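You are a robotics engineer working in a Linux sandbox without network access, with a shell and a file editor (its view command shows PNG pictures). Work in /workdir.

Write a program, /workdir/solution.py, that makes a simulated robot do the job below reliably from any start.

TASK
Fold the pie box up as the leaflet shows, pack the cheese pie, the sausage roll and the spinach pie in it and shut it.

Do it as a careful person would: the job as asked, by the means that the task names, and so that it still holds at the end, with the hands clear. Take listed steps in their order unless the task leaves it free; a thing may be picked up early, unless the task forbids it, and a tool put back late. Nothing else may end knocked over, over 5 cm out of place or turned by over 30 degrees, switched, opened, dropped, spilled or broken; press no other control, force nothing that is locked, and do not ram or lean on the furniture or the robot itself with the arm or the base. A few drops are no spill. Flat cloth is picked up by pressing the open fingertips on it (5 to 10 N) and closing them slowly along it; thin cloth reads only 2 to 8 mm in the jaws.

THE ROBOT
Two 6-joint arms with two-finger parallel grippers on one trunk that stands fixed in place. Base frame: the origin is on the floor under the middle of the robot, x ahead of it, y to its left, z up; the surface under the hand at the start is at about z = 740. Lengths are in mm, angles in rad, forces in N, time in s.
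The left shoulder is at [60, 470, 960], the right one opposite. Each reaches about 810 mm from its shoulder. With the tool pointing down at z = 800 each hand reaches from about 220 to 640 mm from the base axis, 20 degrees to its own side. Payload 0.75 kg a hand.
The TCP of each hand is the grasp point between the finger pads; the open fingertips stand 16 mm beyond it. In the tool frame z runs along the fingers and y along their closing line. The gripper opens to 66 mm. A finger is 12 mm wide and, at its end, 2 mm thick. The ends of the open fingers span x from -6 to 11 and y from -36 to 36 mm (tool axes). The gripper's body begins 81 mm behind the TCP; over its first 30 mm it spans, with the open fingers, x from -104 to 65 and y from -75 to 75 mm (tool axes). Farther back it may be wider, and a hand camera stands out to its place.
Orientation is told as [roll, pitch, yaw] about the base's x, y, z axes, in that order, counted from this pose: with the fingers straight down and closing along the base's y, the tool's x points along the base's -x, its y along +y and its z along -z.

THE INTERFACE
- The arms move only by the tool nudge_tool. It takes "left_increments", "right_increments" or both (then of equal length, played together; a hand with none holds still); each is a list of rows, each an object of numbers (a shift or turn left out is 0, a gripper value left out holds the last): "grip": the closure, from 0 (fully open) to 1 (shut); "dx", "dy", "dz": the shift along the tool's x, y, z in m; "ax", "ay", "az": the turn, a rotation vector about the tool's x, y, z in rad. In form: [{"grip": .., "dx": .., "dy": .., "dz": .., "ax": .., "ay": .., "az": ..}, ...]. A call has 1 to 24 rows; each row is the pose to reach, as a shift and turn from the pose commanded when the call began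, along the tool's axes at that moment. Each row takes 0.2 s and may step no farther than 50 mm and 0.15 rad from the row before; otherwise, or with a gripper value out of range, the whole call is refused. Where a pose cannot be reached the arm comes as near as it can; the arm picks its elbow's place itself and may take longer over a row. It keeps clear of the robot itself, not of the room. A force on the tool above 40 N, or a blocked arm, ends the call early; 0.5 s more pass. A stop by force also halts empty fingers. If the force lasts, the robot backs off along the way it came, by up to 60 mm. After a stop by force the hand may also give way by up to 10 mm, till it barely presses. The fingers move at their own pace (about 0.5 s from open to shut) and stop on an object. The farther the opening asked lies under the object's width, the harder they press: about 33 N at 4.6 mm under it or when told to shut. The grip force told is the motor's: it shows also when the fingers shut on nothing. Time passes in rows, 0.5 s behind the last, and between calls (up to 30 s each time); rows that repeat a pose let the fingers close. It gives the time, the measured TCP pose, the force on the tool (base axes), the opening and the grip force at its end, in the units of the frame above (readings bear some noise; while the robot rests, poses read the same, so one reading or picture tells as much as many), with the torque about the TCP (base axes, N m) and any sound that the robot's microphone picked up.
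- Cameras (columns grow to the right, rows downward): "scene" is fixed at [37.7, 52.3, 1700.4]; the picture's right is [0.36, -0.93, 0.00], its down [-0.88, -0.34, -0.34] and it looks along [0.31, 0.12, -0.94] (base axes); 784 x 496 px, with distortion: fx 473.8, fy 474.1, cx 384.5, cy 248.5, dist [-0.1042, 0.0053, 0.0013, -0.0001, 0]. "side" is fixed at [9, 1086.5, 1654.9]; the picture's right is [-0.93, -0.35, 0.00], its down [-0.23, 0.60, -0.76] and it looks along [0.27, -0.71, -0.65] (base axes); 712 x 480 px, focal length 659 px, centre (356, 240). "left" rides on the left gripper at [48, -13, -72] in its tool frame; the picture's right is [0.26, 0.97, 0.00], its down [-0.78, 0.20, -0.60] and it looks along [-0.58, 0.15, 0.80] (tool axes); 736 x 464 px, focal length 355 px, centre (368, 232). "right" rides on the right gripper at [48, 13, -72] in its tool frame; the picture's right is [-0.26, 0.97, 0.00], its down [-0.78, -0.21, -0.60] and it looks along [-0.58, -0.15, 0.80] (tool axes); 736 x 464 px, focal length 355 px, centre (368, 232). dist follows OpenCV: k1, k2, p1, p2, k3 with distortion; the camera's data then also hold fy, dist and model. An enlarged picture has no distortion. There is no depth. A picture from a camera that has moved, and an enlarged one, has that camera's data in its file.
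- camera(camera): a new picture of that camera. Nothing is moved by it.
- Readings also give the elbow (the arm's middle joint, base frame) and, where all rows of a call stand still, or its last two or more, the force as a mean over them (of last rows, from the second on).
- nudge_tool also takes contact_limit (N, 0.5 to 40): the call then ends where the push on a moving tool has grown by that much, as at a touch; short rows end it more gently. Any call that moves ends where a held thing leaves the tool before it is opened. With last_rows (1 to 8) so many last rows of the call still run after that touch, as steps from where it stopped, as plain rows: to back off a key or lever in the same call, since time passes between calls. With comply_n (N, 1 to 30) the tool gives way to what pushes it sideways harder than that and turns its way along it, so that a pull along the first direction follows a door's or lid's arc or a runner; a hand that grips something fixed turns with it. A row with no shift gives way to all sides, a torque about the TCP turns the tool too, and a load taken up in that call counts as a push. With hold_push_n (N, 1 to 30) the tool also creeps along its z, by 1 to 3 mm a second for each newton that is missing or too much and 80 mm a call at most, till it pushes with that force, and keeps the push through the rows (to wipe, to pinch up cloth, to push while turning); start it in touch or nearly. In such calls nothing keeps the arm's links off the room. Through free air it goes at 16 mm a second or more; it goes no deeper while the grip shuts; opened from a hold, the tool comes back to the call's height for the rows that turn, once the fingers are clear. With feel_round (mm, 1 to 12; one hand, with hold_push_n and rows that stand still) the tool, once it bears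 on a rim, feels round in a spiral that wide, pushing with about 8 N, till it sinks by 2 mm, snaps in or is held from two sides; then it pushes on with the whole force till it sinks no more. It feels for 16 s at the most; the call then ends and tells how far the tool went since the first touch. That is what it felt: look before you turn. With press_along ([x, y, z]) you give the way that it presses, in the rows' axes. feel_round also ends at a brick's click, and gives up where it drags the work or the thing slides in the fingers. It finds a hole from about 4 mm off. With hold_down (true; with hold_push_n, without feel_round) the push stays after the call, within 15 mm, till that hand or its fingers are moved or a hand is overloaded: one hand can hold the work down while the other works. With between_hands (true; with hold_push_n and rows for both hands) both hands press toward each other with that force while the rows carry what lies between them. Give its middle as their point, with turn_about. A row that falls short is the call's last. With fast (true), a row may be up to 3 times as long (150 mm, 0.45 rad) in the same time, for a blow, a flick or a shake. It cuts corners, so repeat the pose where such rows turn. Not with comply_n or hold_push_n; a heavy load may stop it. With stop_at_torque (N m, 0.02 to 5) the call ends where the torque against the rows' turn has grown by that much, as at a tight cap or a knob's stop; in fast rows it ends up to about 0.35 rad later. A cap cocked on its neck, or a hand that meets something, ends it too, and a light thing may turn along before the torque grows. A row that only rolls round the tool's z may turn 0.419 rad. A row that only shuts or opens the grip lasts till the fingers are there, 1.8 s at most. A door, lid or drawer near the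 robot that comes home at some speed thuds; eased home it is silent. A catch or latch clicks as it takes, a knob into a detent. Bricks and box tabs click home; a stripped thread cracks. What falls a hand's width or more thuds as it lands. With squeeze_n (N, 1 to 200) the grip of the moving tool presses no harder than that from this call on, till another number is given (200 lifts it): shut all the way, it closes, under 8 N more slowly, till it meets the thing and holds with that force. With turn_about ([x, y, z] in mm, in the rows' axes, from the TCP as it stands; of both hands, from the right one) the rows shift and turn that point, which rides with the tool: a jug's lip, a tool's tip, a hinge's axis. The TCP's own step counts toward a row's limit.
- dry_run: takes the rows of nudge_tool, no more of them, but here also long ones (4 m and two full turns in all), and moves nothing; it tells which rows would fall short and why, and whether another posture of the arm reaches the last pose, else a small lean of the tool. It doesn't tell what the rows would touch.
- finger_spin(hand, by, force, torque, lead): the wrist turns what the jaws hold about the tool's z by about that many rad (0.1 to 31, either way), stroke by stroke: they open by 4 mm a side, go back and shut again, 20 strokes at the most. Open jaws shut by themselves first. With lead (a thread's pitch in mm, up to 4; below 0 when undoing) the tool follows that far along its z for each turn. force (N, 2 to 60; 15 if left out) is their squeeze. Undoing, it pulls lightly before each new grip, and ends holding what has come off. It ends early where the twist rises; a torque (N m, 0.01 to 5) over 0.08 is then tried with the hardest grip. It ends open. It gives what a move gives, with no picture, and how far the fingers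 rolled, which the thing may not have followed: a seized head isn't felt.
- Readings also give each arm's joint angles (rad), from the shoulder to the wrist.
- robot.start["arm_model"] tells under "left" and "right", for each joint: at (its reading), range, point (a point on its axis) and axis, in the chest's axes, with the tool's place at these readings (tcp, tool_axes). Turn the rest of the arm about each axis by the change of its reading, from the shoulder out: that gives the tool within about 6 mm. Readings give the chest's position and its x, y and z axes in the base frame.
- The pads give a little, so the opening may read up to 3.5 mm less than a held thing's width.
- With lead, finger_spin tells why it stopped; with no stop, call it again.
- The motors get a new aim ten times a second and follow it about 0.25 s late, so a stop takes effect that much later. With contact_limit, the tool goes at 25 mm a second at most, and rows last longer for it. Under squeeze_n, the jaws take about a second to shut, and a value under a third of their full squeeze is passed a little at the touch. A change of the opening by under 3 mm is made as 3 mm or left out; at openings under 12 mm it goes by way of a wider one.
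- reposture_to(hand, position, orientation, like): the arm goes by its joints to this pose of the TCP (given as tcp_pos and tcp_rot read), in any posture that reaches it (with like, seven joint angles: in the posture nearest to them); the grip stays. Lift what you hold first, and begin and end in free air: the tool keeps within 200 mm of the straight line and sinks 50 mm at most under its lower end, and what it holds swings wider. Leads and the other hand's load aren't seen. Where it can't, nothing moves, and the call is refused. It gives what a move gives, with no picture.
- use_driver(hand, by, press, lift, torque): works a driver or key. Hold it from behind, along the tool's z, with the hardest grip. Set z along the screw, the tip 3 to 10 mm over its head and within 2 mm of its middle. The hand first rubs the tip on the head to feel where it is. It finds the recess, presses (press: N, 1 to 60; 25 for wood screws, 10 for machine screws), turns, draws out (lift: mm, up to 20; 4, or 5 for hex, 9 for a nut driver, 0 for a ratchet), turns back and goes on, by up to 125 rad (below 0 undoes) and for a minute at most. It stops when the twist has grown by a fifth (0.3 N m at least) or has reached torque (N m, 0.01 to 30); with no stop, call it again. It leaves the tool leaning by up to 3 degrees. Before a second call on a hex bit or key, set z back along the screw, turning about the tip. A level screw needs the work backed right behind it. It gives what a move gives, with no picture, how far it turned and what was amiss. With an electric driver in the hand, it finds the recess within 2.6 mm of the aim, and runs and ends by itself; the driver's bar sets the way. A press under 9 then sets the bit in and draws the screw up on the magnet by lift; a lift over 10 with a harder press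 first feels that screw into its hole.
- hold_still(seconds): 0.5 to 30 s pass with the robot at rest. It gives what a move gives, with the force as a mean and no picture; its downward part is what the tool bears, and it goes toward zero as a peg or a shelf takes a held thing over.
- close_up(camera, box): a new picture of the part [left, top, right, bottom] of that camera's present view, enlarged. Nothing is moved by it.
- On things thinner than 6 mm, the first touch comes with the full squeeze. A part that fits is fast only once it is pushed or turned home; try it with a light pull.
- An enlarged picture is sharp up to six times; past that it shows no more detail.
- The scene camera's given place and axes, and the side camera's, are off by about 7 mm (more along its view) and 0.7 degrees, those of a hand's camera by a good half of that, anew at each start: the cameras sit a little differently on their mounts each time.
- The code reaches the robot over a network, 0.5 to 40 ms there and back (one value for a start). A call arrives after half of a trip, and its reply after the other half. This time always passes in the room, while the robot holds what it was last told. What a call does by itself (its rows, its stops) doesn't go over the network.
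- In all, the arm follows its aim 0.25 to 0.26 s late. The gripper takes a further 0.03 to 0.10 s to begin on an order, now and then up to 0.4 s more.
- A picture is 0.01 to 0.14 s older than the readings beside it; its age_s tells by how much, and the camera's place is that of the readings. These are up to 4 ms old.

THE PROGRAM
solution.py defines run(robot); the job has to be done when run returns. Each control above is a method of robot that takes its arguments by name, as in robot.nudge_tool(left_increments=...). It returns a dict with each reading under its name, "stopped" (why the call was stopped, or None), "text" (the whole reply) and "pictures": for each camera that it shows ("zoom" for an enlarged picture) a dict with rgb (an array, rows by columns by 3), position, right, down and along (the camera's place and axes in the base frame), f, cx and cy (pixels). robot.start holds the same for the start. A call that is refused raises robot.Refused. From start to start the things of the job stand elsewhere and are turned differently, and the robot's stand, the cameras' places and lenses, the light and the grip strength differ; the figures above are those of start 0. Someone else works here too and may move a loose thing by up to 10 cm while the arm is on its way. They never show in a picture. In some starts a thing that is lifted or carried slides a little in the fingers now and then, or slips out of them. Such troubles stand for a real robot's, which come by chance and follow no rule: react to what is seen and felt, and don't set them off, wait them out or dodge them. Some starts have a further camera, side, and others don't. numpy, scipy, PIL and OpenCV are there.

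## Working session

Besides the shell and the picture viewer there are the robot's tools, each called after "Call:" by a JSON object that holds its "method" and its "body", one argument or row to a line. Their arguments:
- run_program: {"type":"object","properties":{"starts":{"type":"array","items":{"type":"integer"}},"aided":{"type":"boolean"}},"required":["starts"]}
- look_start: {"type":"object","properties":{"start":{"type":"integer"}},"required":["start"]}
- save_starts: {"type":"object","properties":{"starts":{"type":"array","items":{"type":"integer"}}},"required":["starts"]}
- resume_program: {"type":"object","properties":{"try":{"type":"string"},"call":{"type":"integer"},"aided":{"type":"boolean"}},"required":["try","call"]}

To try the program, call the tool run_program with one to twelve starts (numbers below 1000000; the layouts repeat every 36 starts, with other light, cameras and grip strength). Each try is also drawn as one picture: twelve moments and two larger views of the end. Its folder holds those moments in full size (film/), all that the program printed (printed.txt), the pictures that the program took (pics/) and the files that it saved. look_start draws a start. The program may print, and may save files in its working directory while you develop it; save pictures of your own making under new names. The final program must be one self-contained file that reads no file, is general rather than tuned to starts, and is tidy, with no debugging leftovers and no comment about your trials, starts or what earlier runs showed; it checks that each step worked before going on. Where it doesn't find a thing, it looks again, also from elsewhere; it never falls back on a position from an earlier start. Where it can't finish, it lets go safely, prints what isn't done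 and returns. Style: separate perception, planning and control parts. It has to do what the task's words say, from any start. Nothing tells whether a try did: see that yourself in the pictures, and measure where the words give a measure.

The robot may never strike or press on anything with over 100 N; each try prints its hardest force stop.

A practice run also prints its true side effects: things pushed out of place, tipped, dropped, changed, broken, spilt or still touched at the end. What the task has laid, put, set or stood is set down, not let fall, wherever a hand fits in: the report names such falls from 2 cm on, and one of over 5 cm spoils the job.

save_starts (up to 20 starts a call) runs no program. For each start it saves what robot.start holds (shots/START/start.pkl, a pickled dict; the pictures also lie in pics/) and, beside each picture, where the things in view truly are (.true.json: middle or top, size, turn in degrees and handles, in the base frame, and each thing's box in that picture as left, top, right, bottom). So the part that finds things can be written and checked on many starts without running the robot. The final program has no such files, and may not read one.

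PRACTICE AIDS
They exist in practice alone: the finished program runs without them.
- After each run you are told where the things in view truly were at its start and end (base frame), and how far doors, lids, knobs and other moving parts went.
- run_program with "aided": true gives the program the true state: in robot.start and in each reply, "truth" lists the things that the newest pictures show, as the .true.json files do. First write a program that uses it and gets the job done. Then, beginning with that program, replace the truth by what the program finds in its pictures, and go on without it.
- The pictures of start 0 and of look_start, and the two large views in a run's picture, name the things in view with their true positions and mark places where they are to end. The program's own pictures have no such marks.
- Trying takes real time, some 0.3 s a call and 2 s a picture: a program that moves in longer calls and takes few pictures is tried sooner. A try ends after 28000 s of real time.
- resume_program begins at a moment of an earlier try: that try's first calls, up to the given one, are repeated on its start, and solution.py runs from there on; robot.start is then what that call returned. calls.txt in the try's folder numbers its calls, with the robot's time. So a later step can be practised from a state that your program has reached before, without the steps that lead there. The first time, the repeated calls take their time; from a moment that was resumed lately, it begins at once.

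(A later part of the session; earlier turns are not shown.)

```bash
cd /workdir && cat src/a_geo.py src/b_box.py src/c_arm.py src/d_space.py
```

```text
from collections import Counter
from copy import copy
from functools import lru_cache, partial
from itertools import product

import cv2
import numpy as np
from scipy.ndimage import map_coordinates
from scipy.optimize import least_squares
from scipy.sparse.csgraph import dijkstra
from scipy.spatial.transform import Rotation

rad, deg = np.radians, np.degrees

TABLE = 740.0
UP = np.array([0.0, 0.0, 1.0])
HANDS = ("left", "right")
FINGERS_DOWN = np.diag([-1.0, 1.0, -1.0])


def vec(*values):
    return np.array(values, float)


def norm(v):
    return float(np.linalg.norm(v))


def unit(v):
    return np.asarray(v, float) / norm(v)


def cross_matrix(v):
    return np.array([[0.0, -v[2], v[1]], [v[2], 0.0, -v[0]], [-v[1], v[0], 0.0]])


def turn(v):
    """The rotation matrix of a rotation vector."""
    return cv2.Rodrigues(np.asarray(v, float))[0]


def turn_vector(R):
    return Rotation.from_matrix(R).as_rotvec()


def nearest_rotation(M):
    U, _, V = np.linalg.svd(M)
    return U @ V


def wrap(angle):
    return (angle + np.pi) % (2 * np.pi) - np.pi


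class Pose:
    """A rigid frame: rotation R and place p."""

    def __init__(self, p=(0, 0, 0), R=None):
        self.p = np.array(p, float)
        self.R = np.eye(3) if R is None else R

    def __call__(self, points):
        return np.asarray(points, float) @ self.R.T + self.p

    def __matmul__(self, other):
        return Pose(self(other.p), self.R @ other.R)

    def __add__(self, shift):
        return Pose(self.p + shift, self.R)

    def inverse(self):
        return Pose(-self.R.T @ self.p, self.R.T)

    def toward(self, other, share):
        w = turn_vector(other.R @ self.R.T)
        return Pose(self.p + share * (other.p - self.p), turn(share * w) @ self.R)

    def gap(self, other):
        return norm(other.p - self.p), norm(turn_vector(other.R @ self.R.T))


def small_pose(x):
    return Pose(x[:3], turn(x[3:]))


def on_table(x, y, yaw):
    return Pose((x, y, TABLE), turn((0, 0, yaw)))



class Solid:
    """A convex solid: its bounding planes (outward normals and offsets) and points along its edges."""

    PLANES = 12

    def __init__(self, normals, offsets, points):
        index = np.minimum(np.arange(self.PLANES), len(offsets) - 1)
        lengths = np.linalg.norm(np.array(normals, float), axis=1)
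        self.normals, self.offsets = (np.array(normals) / lengths[:, None])[index], (offsets / lengths)[index]
        self.points = np.array(points, float)

    def placed(self, pose):
        solid = copy(self)
        solid.normals = self.normals @ pose.R.T
        solid.offsets, solid.points = self.offsets + solid.normals @ pose.p, pose(self.points)
        return solid


def frustum(lower, upper, spacing=20):
    """The solid between two level rectangles, each given as (x0, x1, y0, y1, z)."""
    slope = (np.array(upper[:4], float) - lower[:4]) / (upper[4] - lower[4])
    normals, offsets = [-UP, UP], [-lower[4], upper[4]]
    for i, (axis, sign) in enumerate(((0, -1), (0, 1), (1, -1), (1, 1))):
        normals.append(sign * (np.eye(3)[axis] - slope[i] * UP))
        offsets.append(sign * (lower[i] - slope[i] * lower[4]))
    ends = [np.array([(x0, y0, z), (x1, y0, z), (x1, y1, z), (x0, y1, z)], float) for x0, x1, y0, y1, z in (lower, upper)]
    edges = [(a, b) for end in ends for a, b in zip(end, np.roll(end, 1, 0))] + list(zip(*ends))
    points = [np.linspace(a, b, 2 + int(norm(b - a) / spacing)) for a, b in edges]
    return Solid(normals, offsets, np.unique(np.vstack(points), axis=0))


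def block(x0, x1, y0, y1, z0, z1, spacing=20):
    return frustum((x0, x1, y0, y1, z0), (x0, x1, y0, y1, z1), spacing)


class Solids:
    """Named solids, stacked so that all their distances from others are found at once."""

    def __init__(self, solids):
        self.names = list(solids)
        self.normals = np.vstack([s.normals for s in solids.values()]).astype(np.float32)
        self.offsets = np.concatenate([s.offsets for s in solids.values()]).astype(np.float32)
        self.points = np.vstack([s.points for s in solids.values()]).astype(np.float32)
        self.starts = np.cumsum([0] + [len(s.points) for s in solids.values()])[:-1]

    def reach(self, other):
        outside = (self.normals @ other.points.T - self.offsets[:, None]).reshape(len(self.names), Solid.PLANES, -1)
        return np.minimum.reduceat(outside.max(1), other.starts, axis=1)

    def gaps(self, other):
        """The distance of each solid here from each solid there, on the low side; below zero where they overlap."""
        return np.minimum(self.reach(other), other.reach(self).T)


class Panel:
    """One panel of the blank: its outline on the flat blank and the crease by which it hangs on its parent.

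    On the blank, u runs along the box's long side to its right and v toward the lid.
    """

    def __init__(self, parent, outward, hinge, outline):
        self.parent, self.hinge = parent, hinge
        self.outward = vec(*outward, 0)
        self.axis = np.cross(self.outward, UP)
        self.pivot = self.outward * hinge + UP
        corners = np.array(outline, float)
        if cv2.contourArea(corners.astype(np.float32), oriented=True) < 0:
            corners = corners[::-1]
        self.corners = np.c_[corners, np.ones(len(corners))]
        rim, normals = [], []
        for a, b in zip(self.corners, np.roll(self.corners, -1, 0)):
            count = max(1, round(norm(b - a) / 4))
            rim += [a + (b - a) * (i + 0.5) / count for i in range(count)]
            normals += [np.cross(unit(b - a), UP)] * count
        self.rim, self.normals = np.array(rim), np.array(normals)
        hull = cv2.approxPolyDP(cv2.convexHull(corners.astype(np.float32)), 2.0, True)[:, 0].astype(float)
        sides = [np.cross(unit(np.r_[b - a, 0]), UP) for a, b in zip(hull, np.roll(hull, -1, 0))]
        self.solid = Solid([UP, -UP] + sides, [2, 0] + [n[:2] @ a for n, a in zip(sides, hull)], self.rim[::2])

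    def folded(self, angle):
        R = turn(self.axis * angle)
        return Pose(self.pivot - R @ self.pivot, R)


def mirrored(half):
    return half + [(-u, v) for u, v in half[::-1]]


def blank_panels():
    ear = [(88.5, 60.2), (139, 60.3), (143, 64.8), (143, 105), (118, 119), (88.5, 121)]
    wing = [(83, 124.3), (91.7, 125.8), (101.3, 130), (111.7, 137.6), (120, 146.3), (128, 156.3), (138.1, 172),
            (138.1, 212.4), (83, 232)]
    notch = [(4, -112.3), (8.7, -116.2), (11, -122.7)]
    panels = {
        "floor": Panel(None, (0, 1), 0, mirrored([(90.7, -58.5), (90.7, 58.5)])),
        "front": Panel("floor", (0, -1), 58.5, mirrored(notch + [(88.5, -122.7), (88.5, -58.5)])),
        "back": Panel("floor", (0, 1), 58.5, mirrored([(88.5, 58.5), (88.5, 122.7)])),
        "lid": Panel("back", (0, 1), 122.7, mirrored([(83, 122.7), (83, 236.5)])),
        "tuck": Panel("lid", (0, 1), 236.5, mirrored([(78.6, 236.5), (78.6, 273), (76.4, 282.5), (71, 289.2),
                                                     (65, 293.3), (56.5, 294.8)])),
    }
    for name, s in SIDES.items():
        def add(part, parent, hinge, outline):
            panels[name + " " + part] = Panel(parent, (s, 0), hinge, [(s * u, v) for u, v in outline])

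        add("front ear", "front", 88.5, [(u, -v) for u, v in ear])
        add("back ear", "back", 88.5, ear)
        add("outer", "floor", 90.7, [(90.7, -59.4), (154.8, -59.4), (154.8, 59.4), (90.7, 59.4)])
        add("top", name + " outer", 154.8, [(154.8, -56.3), (159.6, -56.3), (159.6, 56.3), (154.8, 56.3)])
        tab = [(222.3, 53.3), (222.3, 43), (224, 41), (224, 21), (222.3, 19)]
        add("inner", name + " top", 159.6, [(159.6, 56.3)] + tab + [(u, -v) for u, v in tab[::-1]] + [(159.6, -56.3)])
        add("wing", "lid", 83, wing)
    return panels


SIDES = {"left": -1, "right": 1}
PANELS = blank_panels()


class Box:
    """The state of the box: where its floor lies and how far each crease is folded, in degrees."""

    def __init__(self, pose, angles=None):
        self.pose = pose
        self.angles = {**dict.fromkeys(PANELS, 0.0), **(angles or {})}

    @property
    def yaw(self):
        return np.arctan2(self.pose.R[1, 0], self.pose.R[0, 0])

    def but(self, angles):
        return Box(self.pose, {**self.angles, **angles})

    def frames(self):
        """For each panel, the pose that takes points of the flat blank to where they are now."""
        frames = {None: self.pose}
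        for name, panel in PANELS.items():
            frames[name] = frames[panel.parent] @ panel.folded(rad(self.angles[name]))
        del frames[None]
        return frames

JOINTS = [0, 1, 3, 4, 5, 6]
WRIST = 200.0
TIP = vec(2, 0, 16)
COMPLIANCE = 0.001 / vec(76, 265, 227, 57, 100, 12)
SAG = vec(0, -2.2, -3.2, -0.6, -1, 0), vec(0, 32, 37.5, 90, 42, 103)
FRICTION = vec(3.3, 1.8, 6.8, 2.4, 2.9, 5), vec(0, 15.5, 0, 0, 0, 0)


class Arm:
    """Kinematics of one arm. Joint angles are readings, poses are where the tool truly is."""

    def __init__(self, name, start):
        model = start["arm_model"][name]
        chest = Pose(start["chest position"], nearest_rotation(np.array(start["chest axes"]).T))
        self.name = name
        self.zero = np.array(model["at"])[JOINTS]
        self.limits = np.array(model["range"])[JOINTS]
        self.points = chest(np.array(model["point"])[JOINTS])
        self.axes = np.array([chest.R @ unit(a) for a in np.array(model["axis"])[JOINTS]])
        self.tool = chest @ Pose(model["tcp"], nearest_rotation(np.array(model["tool_axes"]).T))
        self.shoulder = self.points[1]
        self.side = np.sign(self.shoulder[1])
        self.offsets = np.zeros(6)
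        self.stand = Pose()
        self.mount = Pose()
        self.q = self.zero.copy()
        self.home = self.posture(Pose((330, self.side * 450, 1030), FINGERS_DOWN))

    def gate(self, over):
        """The posture, high up, from which the wrist is turned over or back."""
        return np.r_[self.home[:3], -1.2 * self.side, -0.3 if over else 0.3, 0.6 * self.side]

    def chain(self, q):
        """The nominal tool pose with the joints' axes and points."""
        R, t = np.eye(3), np.zeros(3)
        axes, points = np.empty((6, 3)), np.empty((6, 3))
        for i in range(6):
            axes[i], points[i] = R @ self.axes[i], R @ self.points[i] + t
            R = R @ turn(self.axes[i] * (q[i] - self.zero[i]))
            t = points[i] - R @ self.points[i]
        return Pose(t, R) @ self.tool, axes, points

    def nominal(self, q):
        return self.chain(q)[0]

    def pose(self, q=None):
        return self.stand @ self.nominal((self.q if q is None else q) + self.offsets)

    def refined(self, q, place):
        """The coarse joint readings made to agree with the finer reading of the tool's place."""
        pose, axes, points = self.chain(q)
        J = np.cross(axes, pose.p - points).T
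        return q + J.T @ np.linalg.solve(J @ J.T + 3000 * np.eye(3), place - pose.p)

    def loaded(self, q, force, tip=TIP):
        """The posture to aim at so that the tip, held back at q, pushes with that force."""
        pose, axes, points = self.chain(q)
        return q + COMPLIANCE * (np.cross(axes, pose(tip) - points) @ force)

    def lag(self, q, way):
        """How far the joints come to rest from their command, by weight and by friction against the way they went."""
        pose, axes, points = self.chain(q)
        lever = np.zeros(6)
        for place, weight, joints in ((points[2], 0.3, 2), (points[4], 0.3, 3), (pose((-15, 0, -110)), 1.0, 6)):
            lever[:joints] -= weight * np.cross(axes, place - points)[:joints, 2] / 1000
        return (SAG[0] + SAG[1] * lever - way * (FRICTION[0] + FRICTION[1] * np.abs(lever))) / 1000

    def comfort(self, q):
        """The joints' limits, less stretched postures and those near which the wrist would turn over."""
        low, high = self.limits.T + vec(0.06, -0.06)[:, None]
        low[2] = 0.55
        if q[4] > 0:
            low[3], high[3], low[4] = -2.3, 2.3, 0.25
        else:
            high[4] = -0.25
        return low, high

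    def ease(self, q):
        """About how far the hand can still go, in mm, before a joint meets one of those limits."""
        low, high = self.comfort(q)
        return float(np.min(np.minimum(q - low, high - q) * (500, 500, 250, 150, 200, 150)))

    def solve(self, pose, seed, tip=TIP, slack=0.01):
        """Joint readings that bring the tip to its place in the pose, or None.

        Joint limits and stretched or singular postures are kept off; for that the tool may turn by slack.
        """
        goal = self.stand.inverse() @ pose
        low, high = self.comfort(seed) + self.offsets
        place, q = goal(tip), np.clip(seed + self.offsets, low, high)
        for _ in range(40):
            now, axes, points = self.chain(q)
            error = np.r_[place - now(tip), 20 * turn_vector(goal.R @ now.R.T)]
            J = np.vstack([np.cross(axes, now(tip) - points).T, 20 * axes.T])
            free = np.ones(6, bool)
            for _ in range(3):
                step = np.linalg.solve((J * free).T @ (J * free) + 0.3 * np.eye(6), (J * free).T @ error)
                free &= ~((q <= low) & (step < 0) | (q >= high) & (step > 0))
            if np.abs(step).max() < 2e-4:
                break
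            q = np.clip(q + step * min(1.0, 0.4 / np.abs(step).max()), low, high)
        return q - self.offsets if norm(error[:3]) < 1.5 and norm(error[3:]) < 20 * slack else None

    def posture(self, pose, tip=TIP, slack=0.01, over=False):
        """The same without a posture to start from; with over, the wrist is turned over."""
        wrist = pose.p - WRIST * pose.R[:, 2] - self.shoulder
        if norm(wrist) > 600 + 200 * slack:
            return None
        q = vec(np.arctan2(wrist[1], wrist[0]) * self.axes[0, 2], 0.3, 1.5, 0, 1.2, 0)
        if over:
            q[3:5] = -2.2 * self.side, -1.2
        now = self.nominal(q)
        tilted = turn(np.cross(now.R[:, 2], pose.R[:, 2])) @ now.R
        roll = turn_vector(tilted.T @ pose.R)[2] * np.sign(self.axes[5] @ self.tool.R[:, 2])
        for guess in [roll] + [roll - np.sign(roll) * 2 * np.pi] * int(abs(roll) > 2):
            q[5] = guess
            found = self.solve(pose, q, tip, slack)
            if found is not None:
                return found
        return None


OPEN = 66.0
OTHER = {"left": "right", "right": "left"}
ROOM = {"table": block(170, 900, -900, 900, 700, TABLE, 3000), "deck": block(-400, 184, -800, 800, 760, 838, 25)}
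FOREARM = block(-32, 32, -32, 32, -20, 320, 40)


@lru_cache(None)
def gripper_parts(width):
    """The parts of the gripper in its tool frame."""
    parts = {}
    for name, s in (("plus", 1), ("minus", -1)):
        def cut(x0, x1, y0, y1, back):
            return (x0, x1, *sorted((s * (width / 2 + y0), s * (width / 2 + y1))), TIP[2] - back)

        parts[name + " finger"] = frustum(cut(-24, 21, 4.5, 28, 53), cut(-4.5, 8.5, 0, 2, 0), 12)
        parts[name + " knuckle"] = frustum(cut(-36, 27, 0, 32, 92), cut(-24, 21, 0, 28, 53))
    for name, (x0, x1, y, near, far) in {"rail": (-40, 26, 75, 92, 118), "camera": (26, 62, 25, 84, 112),
                                         "housing": (-117, -30, 23, 108, 158), "wrist": (-32, 32, 32, 118, 230)}.items():
        parts[name] = block(x0, x1, -y, y, TIP[2] - far, TIP[2] - near, 25)
    return parts


def arm_parts(arm, q, width):
    pose = arm.pose(q)
    parts = {name: part.placed(pose) for name, part in gripper_parts(round(width)).items()}
    joints = arm.chain(q)[2]
    wrist = pose.p - WRIST * pose.R[:, 2]
    z = unit(joints[3] - wrist)
    x = unit(np.cross(z, UP))
    parts["forearm"] = FOREARM.placed(Pose(wrist, np.stack([x, np.cross(z, x), z], 1)))
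    return parts


def tool_pose(point, lean, tilt, spin, tip=TIP):
    """The pose that puts a fingertip at the point, the tool's top tilted toward the azimuth lean (all in degrees).

    With no spin, the finger on the tool's +y side is the lower one.
    """
    outward = vec(np.cos(rad(lean)), np.sin(rad(lean)), 0)
    z = -outward * np.sin(rad(tilt)) - UP * np.cos(rad(tilt))
    y = outward * np.cos(rad(tilt)) - UP * np.sin(rad(tilt))
    R = np.stack([np.cross(y, z), y, z], 1) @ turn((0, 0, rad(spin)))
    return Pose(point - R @ tip, R)


class Space:
    """What stands around one arm, to tell how clear of it a posture is."""

    def __init__(self, arm, things, box=None):
        self.arm = arm
        solids = {**ROOM, **things}
        for name, frame in (box.frames() if box else {}).items():
            if frame(PANELS[name].corners)[:, 2].max() > TABLE + 5:
                solids[name] = PANELS[name].solid.placed(frame)
        self.solids = Solids(solids)

    def nearest(self, q, width, touch=()):
        """The least gap with its part and thing. The fingers may meet what is named in touch."""
        parts = Solids(arm_parts(self.arm, q, width))
        gaps = parts.gaps(self.solids)
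        for j, name in enumerate(self.solids.names):
            if name in touch:
                gaps[[part.endswith("finger") for part in parts.names], j] = 99
            elif name.startswith("other"):
                gaps[:, j] -= 10
        i, j = np.unravel_index(gaps.argmin(), gaps.shape)
        return float(gaps[i, j]), parts.names[i], self.solids.names[j]

    def gap(self, q, width, touch=()):
        return self.nearest(q, width, touch)[0]

    def stride(self, a, b):
        """Roughly how far any part of the hand goes from one posture to the other."""
        return norm((b - a) * (550, 550, 400, 170, 230, 120))

    def route(self, start, goal, width, margin=25):
        """Postures to swing through from start to goal, or None."""
        ends = [(q, min(self.gap(q, width) - 2, margin)) for q in (start, goal)]
        least = min([margin] + [gap + 10 for _, gap in ends])
        nodes, known = [start, goal], {}

        def clear(a, b):
            count = 1 + int(self.stride(a, b) / 18)
            for i in sorted(range(1, count), key=lambda i: -(i & -i)):
                q = a + (b - a) * i / count
                if self.gap(q, width) < min([margin] + [gap + 0.15 * self.stride(q, end) for end, gap in ends]):
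                    return False
            return True

        for batch in self.waypoints(start, goal):
            nodes += [q for q in batch if q is not None and self.gap(q, width) > least]
            cost = np.array([[self.stride(a, b) + 60 for b in nodes] for a in nodes])
            while True:
                for (i, j), free in known.items():
                    cost[i, j] = cost[j, i] = cost[i, j] * free
                lengths, before = dijkstra(cost, indices=0, return_predecessors=True)
                if not np.isfinite(lengths[1]):
                    break
                path = [1]
                while path[0] != 0:
                    path.insert(0, before[path[0]])
                for i, j in zip(path, path[1:]):
                    if (i, j) not in known:
                        known[i, j] = known[j, i] = clear(nodes[i], nodes[j])
                    if not known[i, j]:
                        break
                else:
                    return [nodes[i] for i in path[1:]]
        return None

    def waypoints(self, start, goal):
        """Ever more postures that a route may go by."""
        arm = self.arm
        yield []
        batch = [arm.home if start[4] > 0 else arm.gate(True)]
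        for q in (start, goal):
            pose = arm.pose(q)
            back, inward = -pose.R[:, 2], unit((arm.shoulder - pose.p) * (1, 1, 0))
            for shift in (50 * back, 110 * back, 60 * UP, 130 * UP, 200 * UP + 50 * inward, 290 * UP + 110 * inward,
                          110 * back + 110 * UP, 200 * back + 30 * UP, 130 * UP + 150 * arm.side * vec(0, 1, 0)):
                batch.append(arm.solve(pose + shift, q, slack=0.5))
        yield batch
        chance = np.random.default_rng(0)
        for spread in (0.12, 0.25):
            steps = chance.normal(0, spread, (2, 15, 6)) * (1, 1, 1, 1.5, 1.5, 2) - vec(0, spread, 0, 0, 0, 0)
            yield [np.clip(q + step, *arm.comfort(q)) for q, some in zip((start, goal), steps) for step in some]
```

```bash
cd /workdir && cat src/e_motion.py src/j_hands.py src/i_plan.py
```

```text
class Trouble(Exception):
    """A step that did not go as planned."""


STIFFNESS = 2.0


class Motion:
    """Moves the arms along paths of true tool poses, making up for the joints' sag and friction."""

    def __init__(self, robot):
        self.robot = robot
        self.arms = {h: Arm(h, robot.start) for h in HANDS}
        self.clicks = 0
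        self.read(robot.start)
        self.aim, self.goal, self.way, self.sure = {}, {}, {}, {}
        for hand in HANDS:
            self.forget(hand)
            self.sure[hand] = False

    def read(self, reply):
        self.reply = reply
        self.clicks += reply["text"].count("click")
        for hand, arm in self.arms.items():
            arm.q = arm.refined(np.array(reply[hand + "_joint angles"])[JOINTS], reply[hand + "_tcp_pos"])
        return reply

    def forget(self, hand):
        """Takes the arm's command to be where the arm is."""
        arm = self.arms[hand]
        self.aim[hand], self.goal[hand], self.way[hand] = arm.nominal(arm.q), arm.q.copy(), np.zeros(6)
        self.sure[hand] = False

    def pose(self, hand):
        return self.arms[hand].pose()

    def meant(self, hand):
        """The pose that the hand was last sent to."""
        return self.arms[hand].pose(self.goal[hand])

    def force(self, hand):
        return np.array(self.reply[hand + "_contact_force"], float)

    def width(self, hand):
        return self.reply[hand + "_width"]

    def postures(self, hand, poses, tip=TIP, slack=0.06, seed=None):
        arm, result = self.arms[hand], [self.goal[hand] if seed is None else seed]
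        for pose in poses:
            q = arm.solve(pose, result[-1], tip, slack)
            if q is None:
                raise Trouble("the %s hand cannot reach %s" % (hand, np.round(pose.p)))
            result.append(q)
        return result[1:]

    def command(self, hand, q):
        """The pose to command so that the arm goes on to the posture."""
        arm = self.arms[hand]
        self.way[hand] = np.clip(self.way[hand] + (q - self.goal[hand]) / 0.004, -1, 1)
        self.goal[hand] = q
        low, high = arm.limits.T
        return arm.nominal(np.clip(q - arm.lag(q, self.way[hand]), low + 0.005, high - 0.005))

    def play(self, rows, grip=None, press=None, **options):
        """Plays rows of joint postures, {hand: [q]}; tells why the call was stopped, if it was."""
        count = max(len(r) for r in rows.values())
        for first in range(0, count, 24):
            request, played = {}, {}
            for hand, postures in rows.items():
                played[hand] = [(self.goal[hand], self.aim[hand])]
                for i in range(first, min(first + 24, count)):
                    q = postures[min(i, len(postures) - 1)]
                    played[hand].append((q, self.within_step(played[hand][-1][1], self.command(hand, q))))
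                closures = np.broadcast_to((grip or {}).get(hand), count)[first:]
                request[hand + "_increments"] = [self.row(hand, pose, closure)
                                                 for (_, pose), closure in zip(played[hand][1:], closures)]
                if press is not None:
                    options["press_along"] = (self.aim[hand].R.T @ press).tolist()
            reply = self.read(self.robot.nudge_tool(**request, **options))
            self.follow(played, press, options.get("hold_push_n", 0))
            if reply["stopped"]:
                return reply["stopped"]
        return None

    def follow(self, played, press, push):
        """Works out where the last call has left the commands."""
        stop = self.reply["stopped"] or ""
        on_line = "lies on the row's line" in stop
        for hand, arm in self.arms.items():
            if "force" in stop and not on_line or hand + " hand out of reach" in self.reply["text"]:
                self.forget(hand)
            elif hand in played:
                now = arm.nominal(arm.q)
                self.aim[hand] = played[hand][-1][1]
                if stop:
                    marks = [pose for _, pose in played[hand]]
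                    between = [a.toward(b, s) for a, b in zip(marks, marks[1:]) for s in np.linspace(0, 1, 9)]
                    self.aim[hand] = min(between, key=lambda pose: norm(pose.p - now.p))
                    self.goal[hand], self.sure[hand] = arm.q.copy(), False
                if press is not None:
                    crept = press * ((now.p - arm.nominal(self.goal[hand]).p) @ press)
                    self.aim[hand] += crept + press * push / STIFFNESS
                    q = arm.solve(self.meant(hand) + crept, self.goal[hand], slack=0.3)
                    self.goal[hand], self.sure[hand] = arm.q.copy() if q is None else q, False

    @staticmethod
    def within_step(start, pose):
        shift, angle = start.gap(pose)
        return start.toward(pose, min(1.0, 49 / max(shift, 1e-9), 0.147 / max(angle, 1e-9)))

    def row(self, hand, pose, grip):
        step = self.aim[hand].inverse() @ pose
        values = np.r_[step.p / 1000, turn_vector(step.R)]
        row = {key: float(v) for key, v in zip(("dx", "dy", "dz", "ax", "ay", "az"), values)}
        if grip is not None:
            row["grip"] = float(grip)
        return row

    def regain(self, hand):
        """In free air: sets the command anew in absolute terms, once it is no longer known exactly."""
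        if not self.sure[hand]:
            self.reposture(hand, self.goal[hand])

    def reposture(self, hand, q):
        pose = self.command(hand, q)
        angles = Rotation.from_matrix(pose.R @ FINGERS_DOWN).as_euler("xyz")
        self.read(self.robot.reposture_to(hand=hand, position=pose.p.tolist(), orientation=angles.tolist(),
                                          like=np.insert(q, 2, 0).tolist()))
        self.aim[hand], self.sure[hand] = pose, True

    def line(self, hand, *poses, step=30.0, rest=0, tip=TIP):
        """Postures along straight lines from the present goal through the poses."""
        path, start = [], self.meant(hand)
        for pose in poses:
            shift, angle = start.gap(pose)
            count = max(1, int(np.ceil(max(shift / step, angle / 0.12))))
            path += [start.toward(pose, (i + 1) / count) for i in range(count)]
            start = pose
        return self.postures(hand, path + [start] * rest, tip)

    def swing(self, hand, *goals):
        """Postures along straight lines in joint space."""
        arm, path = self.arms[hand], []
        start = self.goal[hand]
        for goal in goals:
            marks = [arm.nominal(start + (goal - start) * s) for s in np.linspace(0, 1, 13)]
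            gaps = np.array([a.gap(b) for a, b in zip(marks, marks[1:])])
            effort = np.r_[0, np.cumsum(np.maximum(gaps[:, 0] / 38, gaps[:, 1] / 0.125) + 1e-6)]
            count = int(np.ceil(effort[-1]))
            shares = np.interp(np.linspace(0, effort[-1], count + 1)[1:], effort, np.linspace(0, 1, 13))
            path += [start + (goal - start) * s for s in shares]
            start = goal
        return path

    def move(self, hand, *poses, step=30.0, rest=0, grip=None, **options):
        return self.play({hand: self.line(hand, *poses, step=step, rest=rest)}, {hand: grip}, **options)

    def wait(self, seconds):
        self.read(self.robot.hold_still(seconds=seconds))


class Hands(Motion):
    """Moves that keep clear of what is known to stand around. A move that is cut short raises Trouble."""

    def __init__(self, robot, world):
        super().__init__(robot)
        self.world = world

    def space(self, hand, box=None, without=None):
        other = self.arms[OTHER[hand]]
        parts = {"other " + name: part for name, part in arm_parts(other, other.q, self.width(other.name)).items()}
        return Space(self.arms[hand], {**self.world.things(without), **parts}, box)

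    def send(self, rows, widths=None, **options):
        grips = {hand: 1 - np.clip(np.asarray(width, float) / OPEN, 0, 1) for hand, width in (widths or {}).items()}
        stop = self.play(rows, grips, **options)
        if stop or "out of reach" in self.reply["text"]:
            raise Trouble(stop or "a hand could not reach its place")

    def check(self, hand, postures, widths, without=None):
        space = self.space(hand, without=without)
        for q, width in zip(postures, np.broadcast_to(widths, len(postures))):
            gap, part, thing = space.nearest(q, width, ("table", "tray"))
            if gap < (-12 if thing.startswith("other") else -3 if thing in PASTRIES else 1):
                raise Trouble("the %s hand's %s would meet the %s" % (hand, part, thing))

    def go(self, hand, q, width=None):
        """Goes to a posture round whatever is in the way; the wrist is turned over or back high up."""
        arm = self.arms[hand]
        if q[4] * self.goal[hand][4] < 0:
            self.go(hand, arm.gate(q[4] > 0), width)
            self.reposture(hand, arm.gate(q[4] < 0))
        self.regain(hand)
        if np.abs(q - self.goal[hand]).max() < 1e-3 and width is None:
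            return
        space, widest = self.space(hand, self.world.box), max(self.width(hand), width or 0)
        route = space.route(self.goal[hand], q, widest) or space.route(self.goal[hand], q, widest, 12)
        if route is None:
            raise Trouble("the %s hand finds no way round the %s" % (hand, space.nearest(q, widest)[2]))
        self.send({hand: self.swing(hand, *route)}, {} if width is None else {hand: width})

    def home(self, *hands):
        for hand in hands:
            self.go(hand, self.arms[hand].home)

    def glide(self, hand, *poses, step=30.0, rest=0, width=None, without=None, **options):
        """Goes along straight lines."""
        postures = self.line(hand, *poses, step=step, rest=rest)
        self.check(hand, postures, self.width(hand), without)
        self.send({hand: postures}, {} if width is None else {hand: width}, **options)

    def jaws(self, hand, width, rows=1, **options):
        self.send({hand: [self.goal[hand]] * rows}, {hand: width}, **options)

    def draw_back(self, hand, distance):
        self.glide(hand, self.meant(hand) @ Pose((0, 0, -distance)), step=20)

    def enter(self, stroke, frame, keep_grip=False):
        """Goes to the start of a stroke."""
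        pose, width = stroke.keys[0]
        q = self.arms[stroke.hand].posture(frame @ pose, slack=0.15, over=stroke.over)
        if q is None:
            raise Trouble("the %s hand cannot reach %s" % (stroke.hand, np.round(frame(pose.p))))
        self.go(stroke.hand, q, None if keep_grip else width)

    def perform(self, stroke, frame, legs=slice(1, None), keep_grip=False, without=None):
        """Makes these legs of a stroke, coming to rest after each."""
        hand = stroke.hand
        for leg in stroke.legs[legs]:
            postures, widths = self.postures(hand, [frame @ pose for pose, _ in leg]), [width for _, width in leg]
            self.check(hand, postures, widths, without)
            self.send({hand: postures}, {} if keep_grip else {hand: widths})

    def toward(self, hand, q, rows):
        return [self.goal[hand] + (q - self.goal[hand]) * (i + 1) / rows for i in range(rows)]

    def from_here(self, hand, poses, tip=TIP):
        """Postures for poses that start from where a pushing arm truly is."""
        return self.postures(hand, poses, tip, seed=self.arms[hand].q)

    def bear(self, hand, force, q=None, tip=TIP, rows=4):
        """Pushes with a force against what holds the tip back."""
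        arm = self.arms[hand]
        self.send({hand: self.toward(hand, arm.loaded(arm.q if q is None else q, force, tip), rows)})

    def unload(self, hand, shift):
        """Stops pushing and goes off by the shift."""
        pose, count = self.pose(hand), 1 + int(norm(shift) / 15)
        away = self.from_here(hand, [pose + shift * (i + 1) / count for i in range(count)])
        self.send({hand: self.toward(hand, self.arms[hand].q.copy(), 2) + away})

    def pin(self, hand, force):
        """Presses the shut fingers down, somewhat along their own line so that they don't skid."""
        way = 0.25 * unit(self.pose(hand).R[:, 2] * (1, 1, 0)) - UP
        self.bear(hand, 0.6 * force * way, self.goal[hand])
        gain = 0.8
        for _ in range(3):
            self.bear(hand, gain * force * way, rows=2)
            missing = force - self.force(hand)[2]
            if abs(missing) < 3:
                break
            gain = min(gain + 0.8 * missing / force, 1.3)

    def pry(self, hand, edge, outward, length):
        """From the table beside a flap: slides a fingertip against its edge and, pushing on, lifts it by friction."""
        arm, tip, down, push = self.arms[hand], fingertip(OPEN / 2), 9, 9
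        self.bear(hand, -0.7 * down * UP, self.goal[hand], tip)
        start = self.pose(hand)
        slide = -outward * ((start(tip) - edge) @ outward + 3)
        rows = [arm.loaded(q, -down * (UP + 0.8 * outward), tip)
                for q in self.from_here(hand, [start + slide * share for share in np.linspace(0, 1, 5)], tip)]
        self.send({hand: self.toward(hand, rows[0], 2) + rows[1:]})
        self.bear(hand, -down * UP - (push + 3) * outward, tip=tip)
        start, angles = self.pose(hand), rad(np.arange(0, 61, 5))
        spokes = [outward * np.cos(angle) + UP * np.sin(angle) for angle in angles]
        arc = [Pose(start(tip) + (spoke - outward) * length, turn(0.35 * angle * np.cross(outward, UP)) @ start.R) @ Pose(-tip)
               for spoke, angle in zip(spokes, angles)]
        rows = [arm.loaded(q, -push * spoke, tip) for q, spoke in zip(self.from_here(hand, arc, tip), spokes)]
        self.send({hand: self.toward(hand, rows[0], 2) + rows[1:]})
        self.unload(hand, 25 * spokes[-1])

    def drag(self, paths):
        """Presses shut fingers lightly on the blank and takes it along; paths gives each hand's poses."""
        pressing = {"hold_push_n": 7, "press": -UP}
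        for hand, poses in paths.items():
            self.go(hand, self.arms[hand].posture(poses[0] + 27 * UP, slack=0.1), 0)
            self.glide(hand, poses[0] + 8 * UP)
        self.send({hand: [self.goal[hand]] * 9 for hand in paths}, **pressing)
        rows = {}
        for hand, poses in paths.items():
            rise = (self.meant(hand).p - poses[0].p) * UP
            rows[hand] = self.postures(hand, [pose + rise for pose in poses[1:] + poses[-1:]])
        self.send(rows, **pressing)
        self.send({hand: self.line(hand, self.meant(hand) + 50 * UP) for hand in paths})


TRAY = block(*(TRAY_SIZE[0] / 2 * vec(-1, 1)), *(TRAY_SIZE[1] / 2 * vec(-1, 1)), 0, 9)
LEAFLET = frustum((0, 200, -600, 600, 0), (300 * np.tan(LEAFLET_LEAN), 200, -600, 600, 300), 40)
BEYOND = block(200, 800, -500, -165, 0, 185, 60)


class World:
    """What is known of the things on the table. Packed pastries have their poses in the frame of the box."""

    def __init__(self):
        self.box = self.leaflet = self.tray = self.near_edge = self.table_end = None
        self.pastries, self.packed = {}, {}

    def things(self, without=None):
        poses = {"leaflet": self.leaflet, "tray": self.tray, "table's end": self.table_end, **self.pastries}
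        solids = {"leaflet": LEAFLET, "tray": TRAY, "table's end": BEYOND}
        solids.update((name, kind.solid) for name, kind in PASTRIES.items())
        return {name: solids[name].placed(pose) for name, pose in poses.items() if pose is not None and name != without}


class Station:
    """What a step asks of the box's place: the strokes to be made there, the shapes that the box takes on the way,
    how it is lifted, and the place (x, y, yaw in degrees) at which the arms are most at ease."""

    def __init__(self, preferred, strokes, shapes, lift=Pose()):
        self.preferred, self.strokes, self.lift = vec(*preferred), list(strokes), lift
        self.shapes = [bulk(angles) for angles in shapes]


def bulk(angles):
    return {name: PANELS[name].solid.placed(frame) for name, frame in own_frames(angles).items()}


def between(start, goal, stride):
    """Poses of the box from start to goal, no point of it moving much farther than the stride."""
    shift, angle = start.gap(goal)
    count = 1 + int(max(shift, 250 * angle) / stride)
    return [start.toward(goal, (i + 1) / count) for i in range(count)]


def along_way(poses, stride):
    return [pose for a, b in zip(poses, poses[1:]) for pose in between(a, b, stride)]


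class Planner:
    """Chooses where the box is worked on, how it gets there, and how pastries are taken."""

    OFFSETS = sorted(product(range(-72, 97, 12), range(-96, 157, 12), range(-24, 25, 4)),
                     key=lambda o: o[0] ** 2 + 0.5 * o[1] ** 2 + 12 * o[2] ** 2)

    def __init__(self, arms, world):
        self.arms, self.world, self.chosen = arms, world, {}

    def spaces(self, margin, box=None, without=None):
        """The room around each arm. The table is let down by the margin, since strokes end close to it."""
        things = {**self.world.things(without), "table": ROOM["table"].placed(Pose(-margin * UP))}
        return {hand: Space(arm, things, box) for hand, arm in self.arms.items()}

    def postures(self, stroke, frame, space, margin, touch=("table",)):
        """The postures for a stroke's keys, or None. With a margin they are also well within the joints' range."""
        arm, result = space.arm, []
        slack = 0.02 if margin > 5 else 0.06
        for tool, _ in stroke.keys:
            pose = frame @ tool
            q = arm.solve(pose, result[-1], slack=slack) if result else arm.posture(pose, slack=slack, over=stroke.over)
            if q is None or arm.ease(q) < margin - 5:
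                return None
            result.append(q)
        clear = all(space.gap(q, width, touch) >= margin for q, (_, width) in zip(result, stroke.keys))
        return result if clear else None

    def obstacles(self):
        return Solids({"deck": ROOM["deck"], **self.world.things()})

    def leeway(self, shape, pose, obstacles):
        """How far a box of that shape stays from the things around it and from slipping over the table's edge."""
        gaps = Solids({name: solid.placed(pose) for name, solid in shape.items()}).gaps(obstacles).min(0)
        gaps[obstacles.names.index("leaflet")] += 4
        return min(gaps.min(), pose(PANELS["floor"].corners)[:, 0].min() - self.world.near_edge + 35)

    def suits(self, station, flat, margin, spaces=None, obstacles=None):
        pose, spaces, obstacles = flat @ station.lift, spaces or self.spaces(margin), obstacles or self.obstacles()
        if any(self.leeway(shape, pose, obstacles) < margin for shape in station.shapes):
            return False
        for stroke in station.strokes:
            if self.postures(stroke, pose, spaces[stroke.hand], margin) is None:
                station.strokes.sort(key=lambda other: other is not stroke)
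                return False
        return True

    def place(self, station):
        """The place nearest to the preferred one that suits the step."""
        obstacles, key = self.obstacles(), tuple(station.preferred)
        if key in self.chosen and self.suits(station, self.chosen[key], 7):
            return self.chosen[key]
        for margin in (14, 7):
            spaces = self.spaces(margin)
            for x, y, yaw in station.preferred + self.OFFSETS:
                self.chosen[key] = on_table(x, y, rad(yaw))
                if self.suits(station, self.chosen[key], margin, spaces, obstacles):
                    return self.chosen[key]
        raise Trouble("there is no room for the box")

    def way(self, start, goal, lift=Pose()):
        """Poses by which the box can slide from start to goal without meeting anything."""
        shape, obstacles = bulk(self.world.box.angles), self.obstacles()
        needed = min([8] + [self.leeway(shape, end @ lift, obstacles) - 1.5 for end in (start, goal)])
        middle = start.toward(goal, 0.5)
        shifts = sorted(product(range(-60, 61, 20), range(-40, 121, 20)), key=norm)
        turns = [middle.R, start.R, goal.R]
        for vias in [[]] + [[Pose(middle.p + (*shift, 0), R)] for shift in shifts for R in turns]:
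            poses = [start] + vias + [goal]
            if all(self.leeway(shape, pose @ lift, obstacles) >= needed for pose in along_way(poses, 12)):
                return poses
        raise Trouble("there is no way for the box")

    def pad(self, hand, way):
        """A fingertip's poses in the air and on a flat panel, for sliding the blank along as much of a way as can be."""
        box, s = self.world.box, SIDES[hand]
        space = self.spaces(8, box)[hand]
        spots = [(195, 0, "inner"), (115, -88, "front ear"), (115, 88, "back ear"), (208, 38, "inner"),
                 (208, -38, "inner"), (120, 0, "outer"), (30, 0, None)]
        attitudes = ((-105, 30), (-105, 38), (-70, 30), (-40, 20)) if s > 0 else ((40, 30), (90, 25), (0, 25), (0, 5))
        frames, best = box.frames(), []
        for (u, v, part), (lean, tilt), spin in product(spots, attitudes, (180, 0)):
            spot = vec(s * u, v, 1)
            if frames[hand + " " + part if part else "floor"](spot)[2] > TABLE + 4:
                continue
            poses = [tool_pose(pose(spot) + 2 * UP, lean, tilt, spin) for pose in way]
            postures = [space.arm.posture(poses[0] + 27 * UP)]
            if postures[0] is None or space.gap(postures[0], 0, ("table",)) < 12:
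                continue
            free = self.spaces(8)[hand]
            for pose in poses:
                q = space.arm.solve(pose, postures[-1])
                if q is None or space.arm.ease(q) < 8 or free.gap(q, 0, ("table",)) < 8:
                    break
                postures.append(q)
            best = max(best, poses[:len(postures) - 1], key=len)
            if len(best) == len(way):
                break
        return best

    def grasp(self, hand, name):
        """The stroke that takes a pastry, and the frame that it is made in."""
        pose, kind = self.world.pastries[name], PASTRIES[name]
        on_tray = self.world.tray is not None and all(np.abs(self.world.tray.inverse()(pose.p)[:2]) < TRAY_SIZE / 2)
        stroke, options = picking(hand, name, 11 if on_tray else 8), []
        space = self.spaces(10, self.world.box, name)[hand]
        for yaw in rad(range(0, 360, 15) if kind.round else (90, 270)):
            frame = pose @ Pose(R=turn((0, 0, yaw)))
            postures = self.postures(stroke, frame, space, -3, ("table", "tray"))
            if postures:
                q = postures[-1]
                ease, gap = min(space.arm.ease(q), 40), min(space.gap(q, OPEN, ("table", "tray")), 12)
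                options.append((abs(q[5]) - 0.05 * ease - 0.3 * gap, frame))
        if not options:
            raise Trouble("the %s is out of reach" % name)
        return stroke, min(options, key=lambda option: option[0])[1]

    def viewpoints(self, hand):
        """Postures from which a hand's camera sees the blank, with the wrist turned in many ways."""
        arm, middle = self.arms[hand], self.world.box.pose((0, 50, 0))
        inward, space = unit((arm.shoulder - middle) * (1, 1, 0)), self.spaces(0)[hand]
        for spin, aside, tilt in ((-190, 35, 25), (-140, -40, 35), (-90, 0, 5), (-60, 45, 35), (0, -30, 20), (50, 10, 35)):
            R = tool_pose(middle, deg(np.arctan2(inward[1], inward[0])) + aside, tilt, spin).R
            sight = R @ vec(-0.35, 0, 0.93)
            for back in range(0, 320, 20):
                q = arm.posture(Pose(middle + 230 * sight / sight[2] + back * inward - R @ vec(48, 0, -72), R))
                if q is not None and arm.ease(q) > 20 and space.gap(q, OPEN) > 45:
                    yield q
                    break


def wall_station(wall, angles):
    """The back wall is raised near the robot and creased farther out, where the front wall is done next."""
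    strokes = [wall_raising(wall, angles)] + ([] if ear_is_up(wall, angles) else [pinning(wall), prying(wall)])
    if wall == "back":
        return Station((345, 185, -96), strokes, [angles])
    return Station((415, 195, -104), strokes + [wall_creasing(name) for name in WALLS], [angles, {**angles, "back": 152}])


def holding(side):
    """How the box is held while a side is folded."""
    return front_grip() if side == "right" else side_grip("right")


def ear_station(side, angles):
    strokes = [back_ear_folding(side, angles), front_ear_folding(side), holding(side)]
    if side == "right":
        return Station((385, 150, -102), strokes, [angles], tipped(side, 18))
    return Station((392, 148, -85), strokes, [angles])


def raising_station(side, angles):
    preferred, tip = ((370, 140, -92), 15) if side == "right" else ((392, 148, -85), 13)
    return Station(preferred, [side_raising(side), holding(side)], [angles], tipped(side, tip))


def rolling_station(side, angles):
    strokes = [side_rolling(side, angles), holding(side)]
    if side == "right":
        return Station((368, 155, -83), strokes + [back_squaring(angles), side_grip("right")], [angles])
    return Station((405, 150, -72), strokes, [angles])


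def turning_grip():
    """The left hand's hold on its own side wall, high enough to miss what lies in the box."""
    return side_grip("left", 16, 45)


def packing_station(angles):
    return Station((335, 95, -3), [placing("right", name) for name in BERTHS] + [turning_grip()], [angles])


def lid_station(angles):
    folded = {**angles, "lid": 0, "tuck": 62}
    strokes = [wing_folding(side, folded) for side in SIDES] + [lid_grip(folded), tuck_folding(folded), tuck_grip(folded)]
    return Station((385, 150, -86), strokes + [shutting(folded), turning_grip()], [angles])
```

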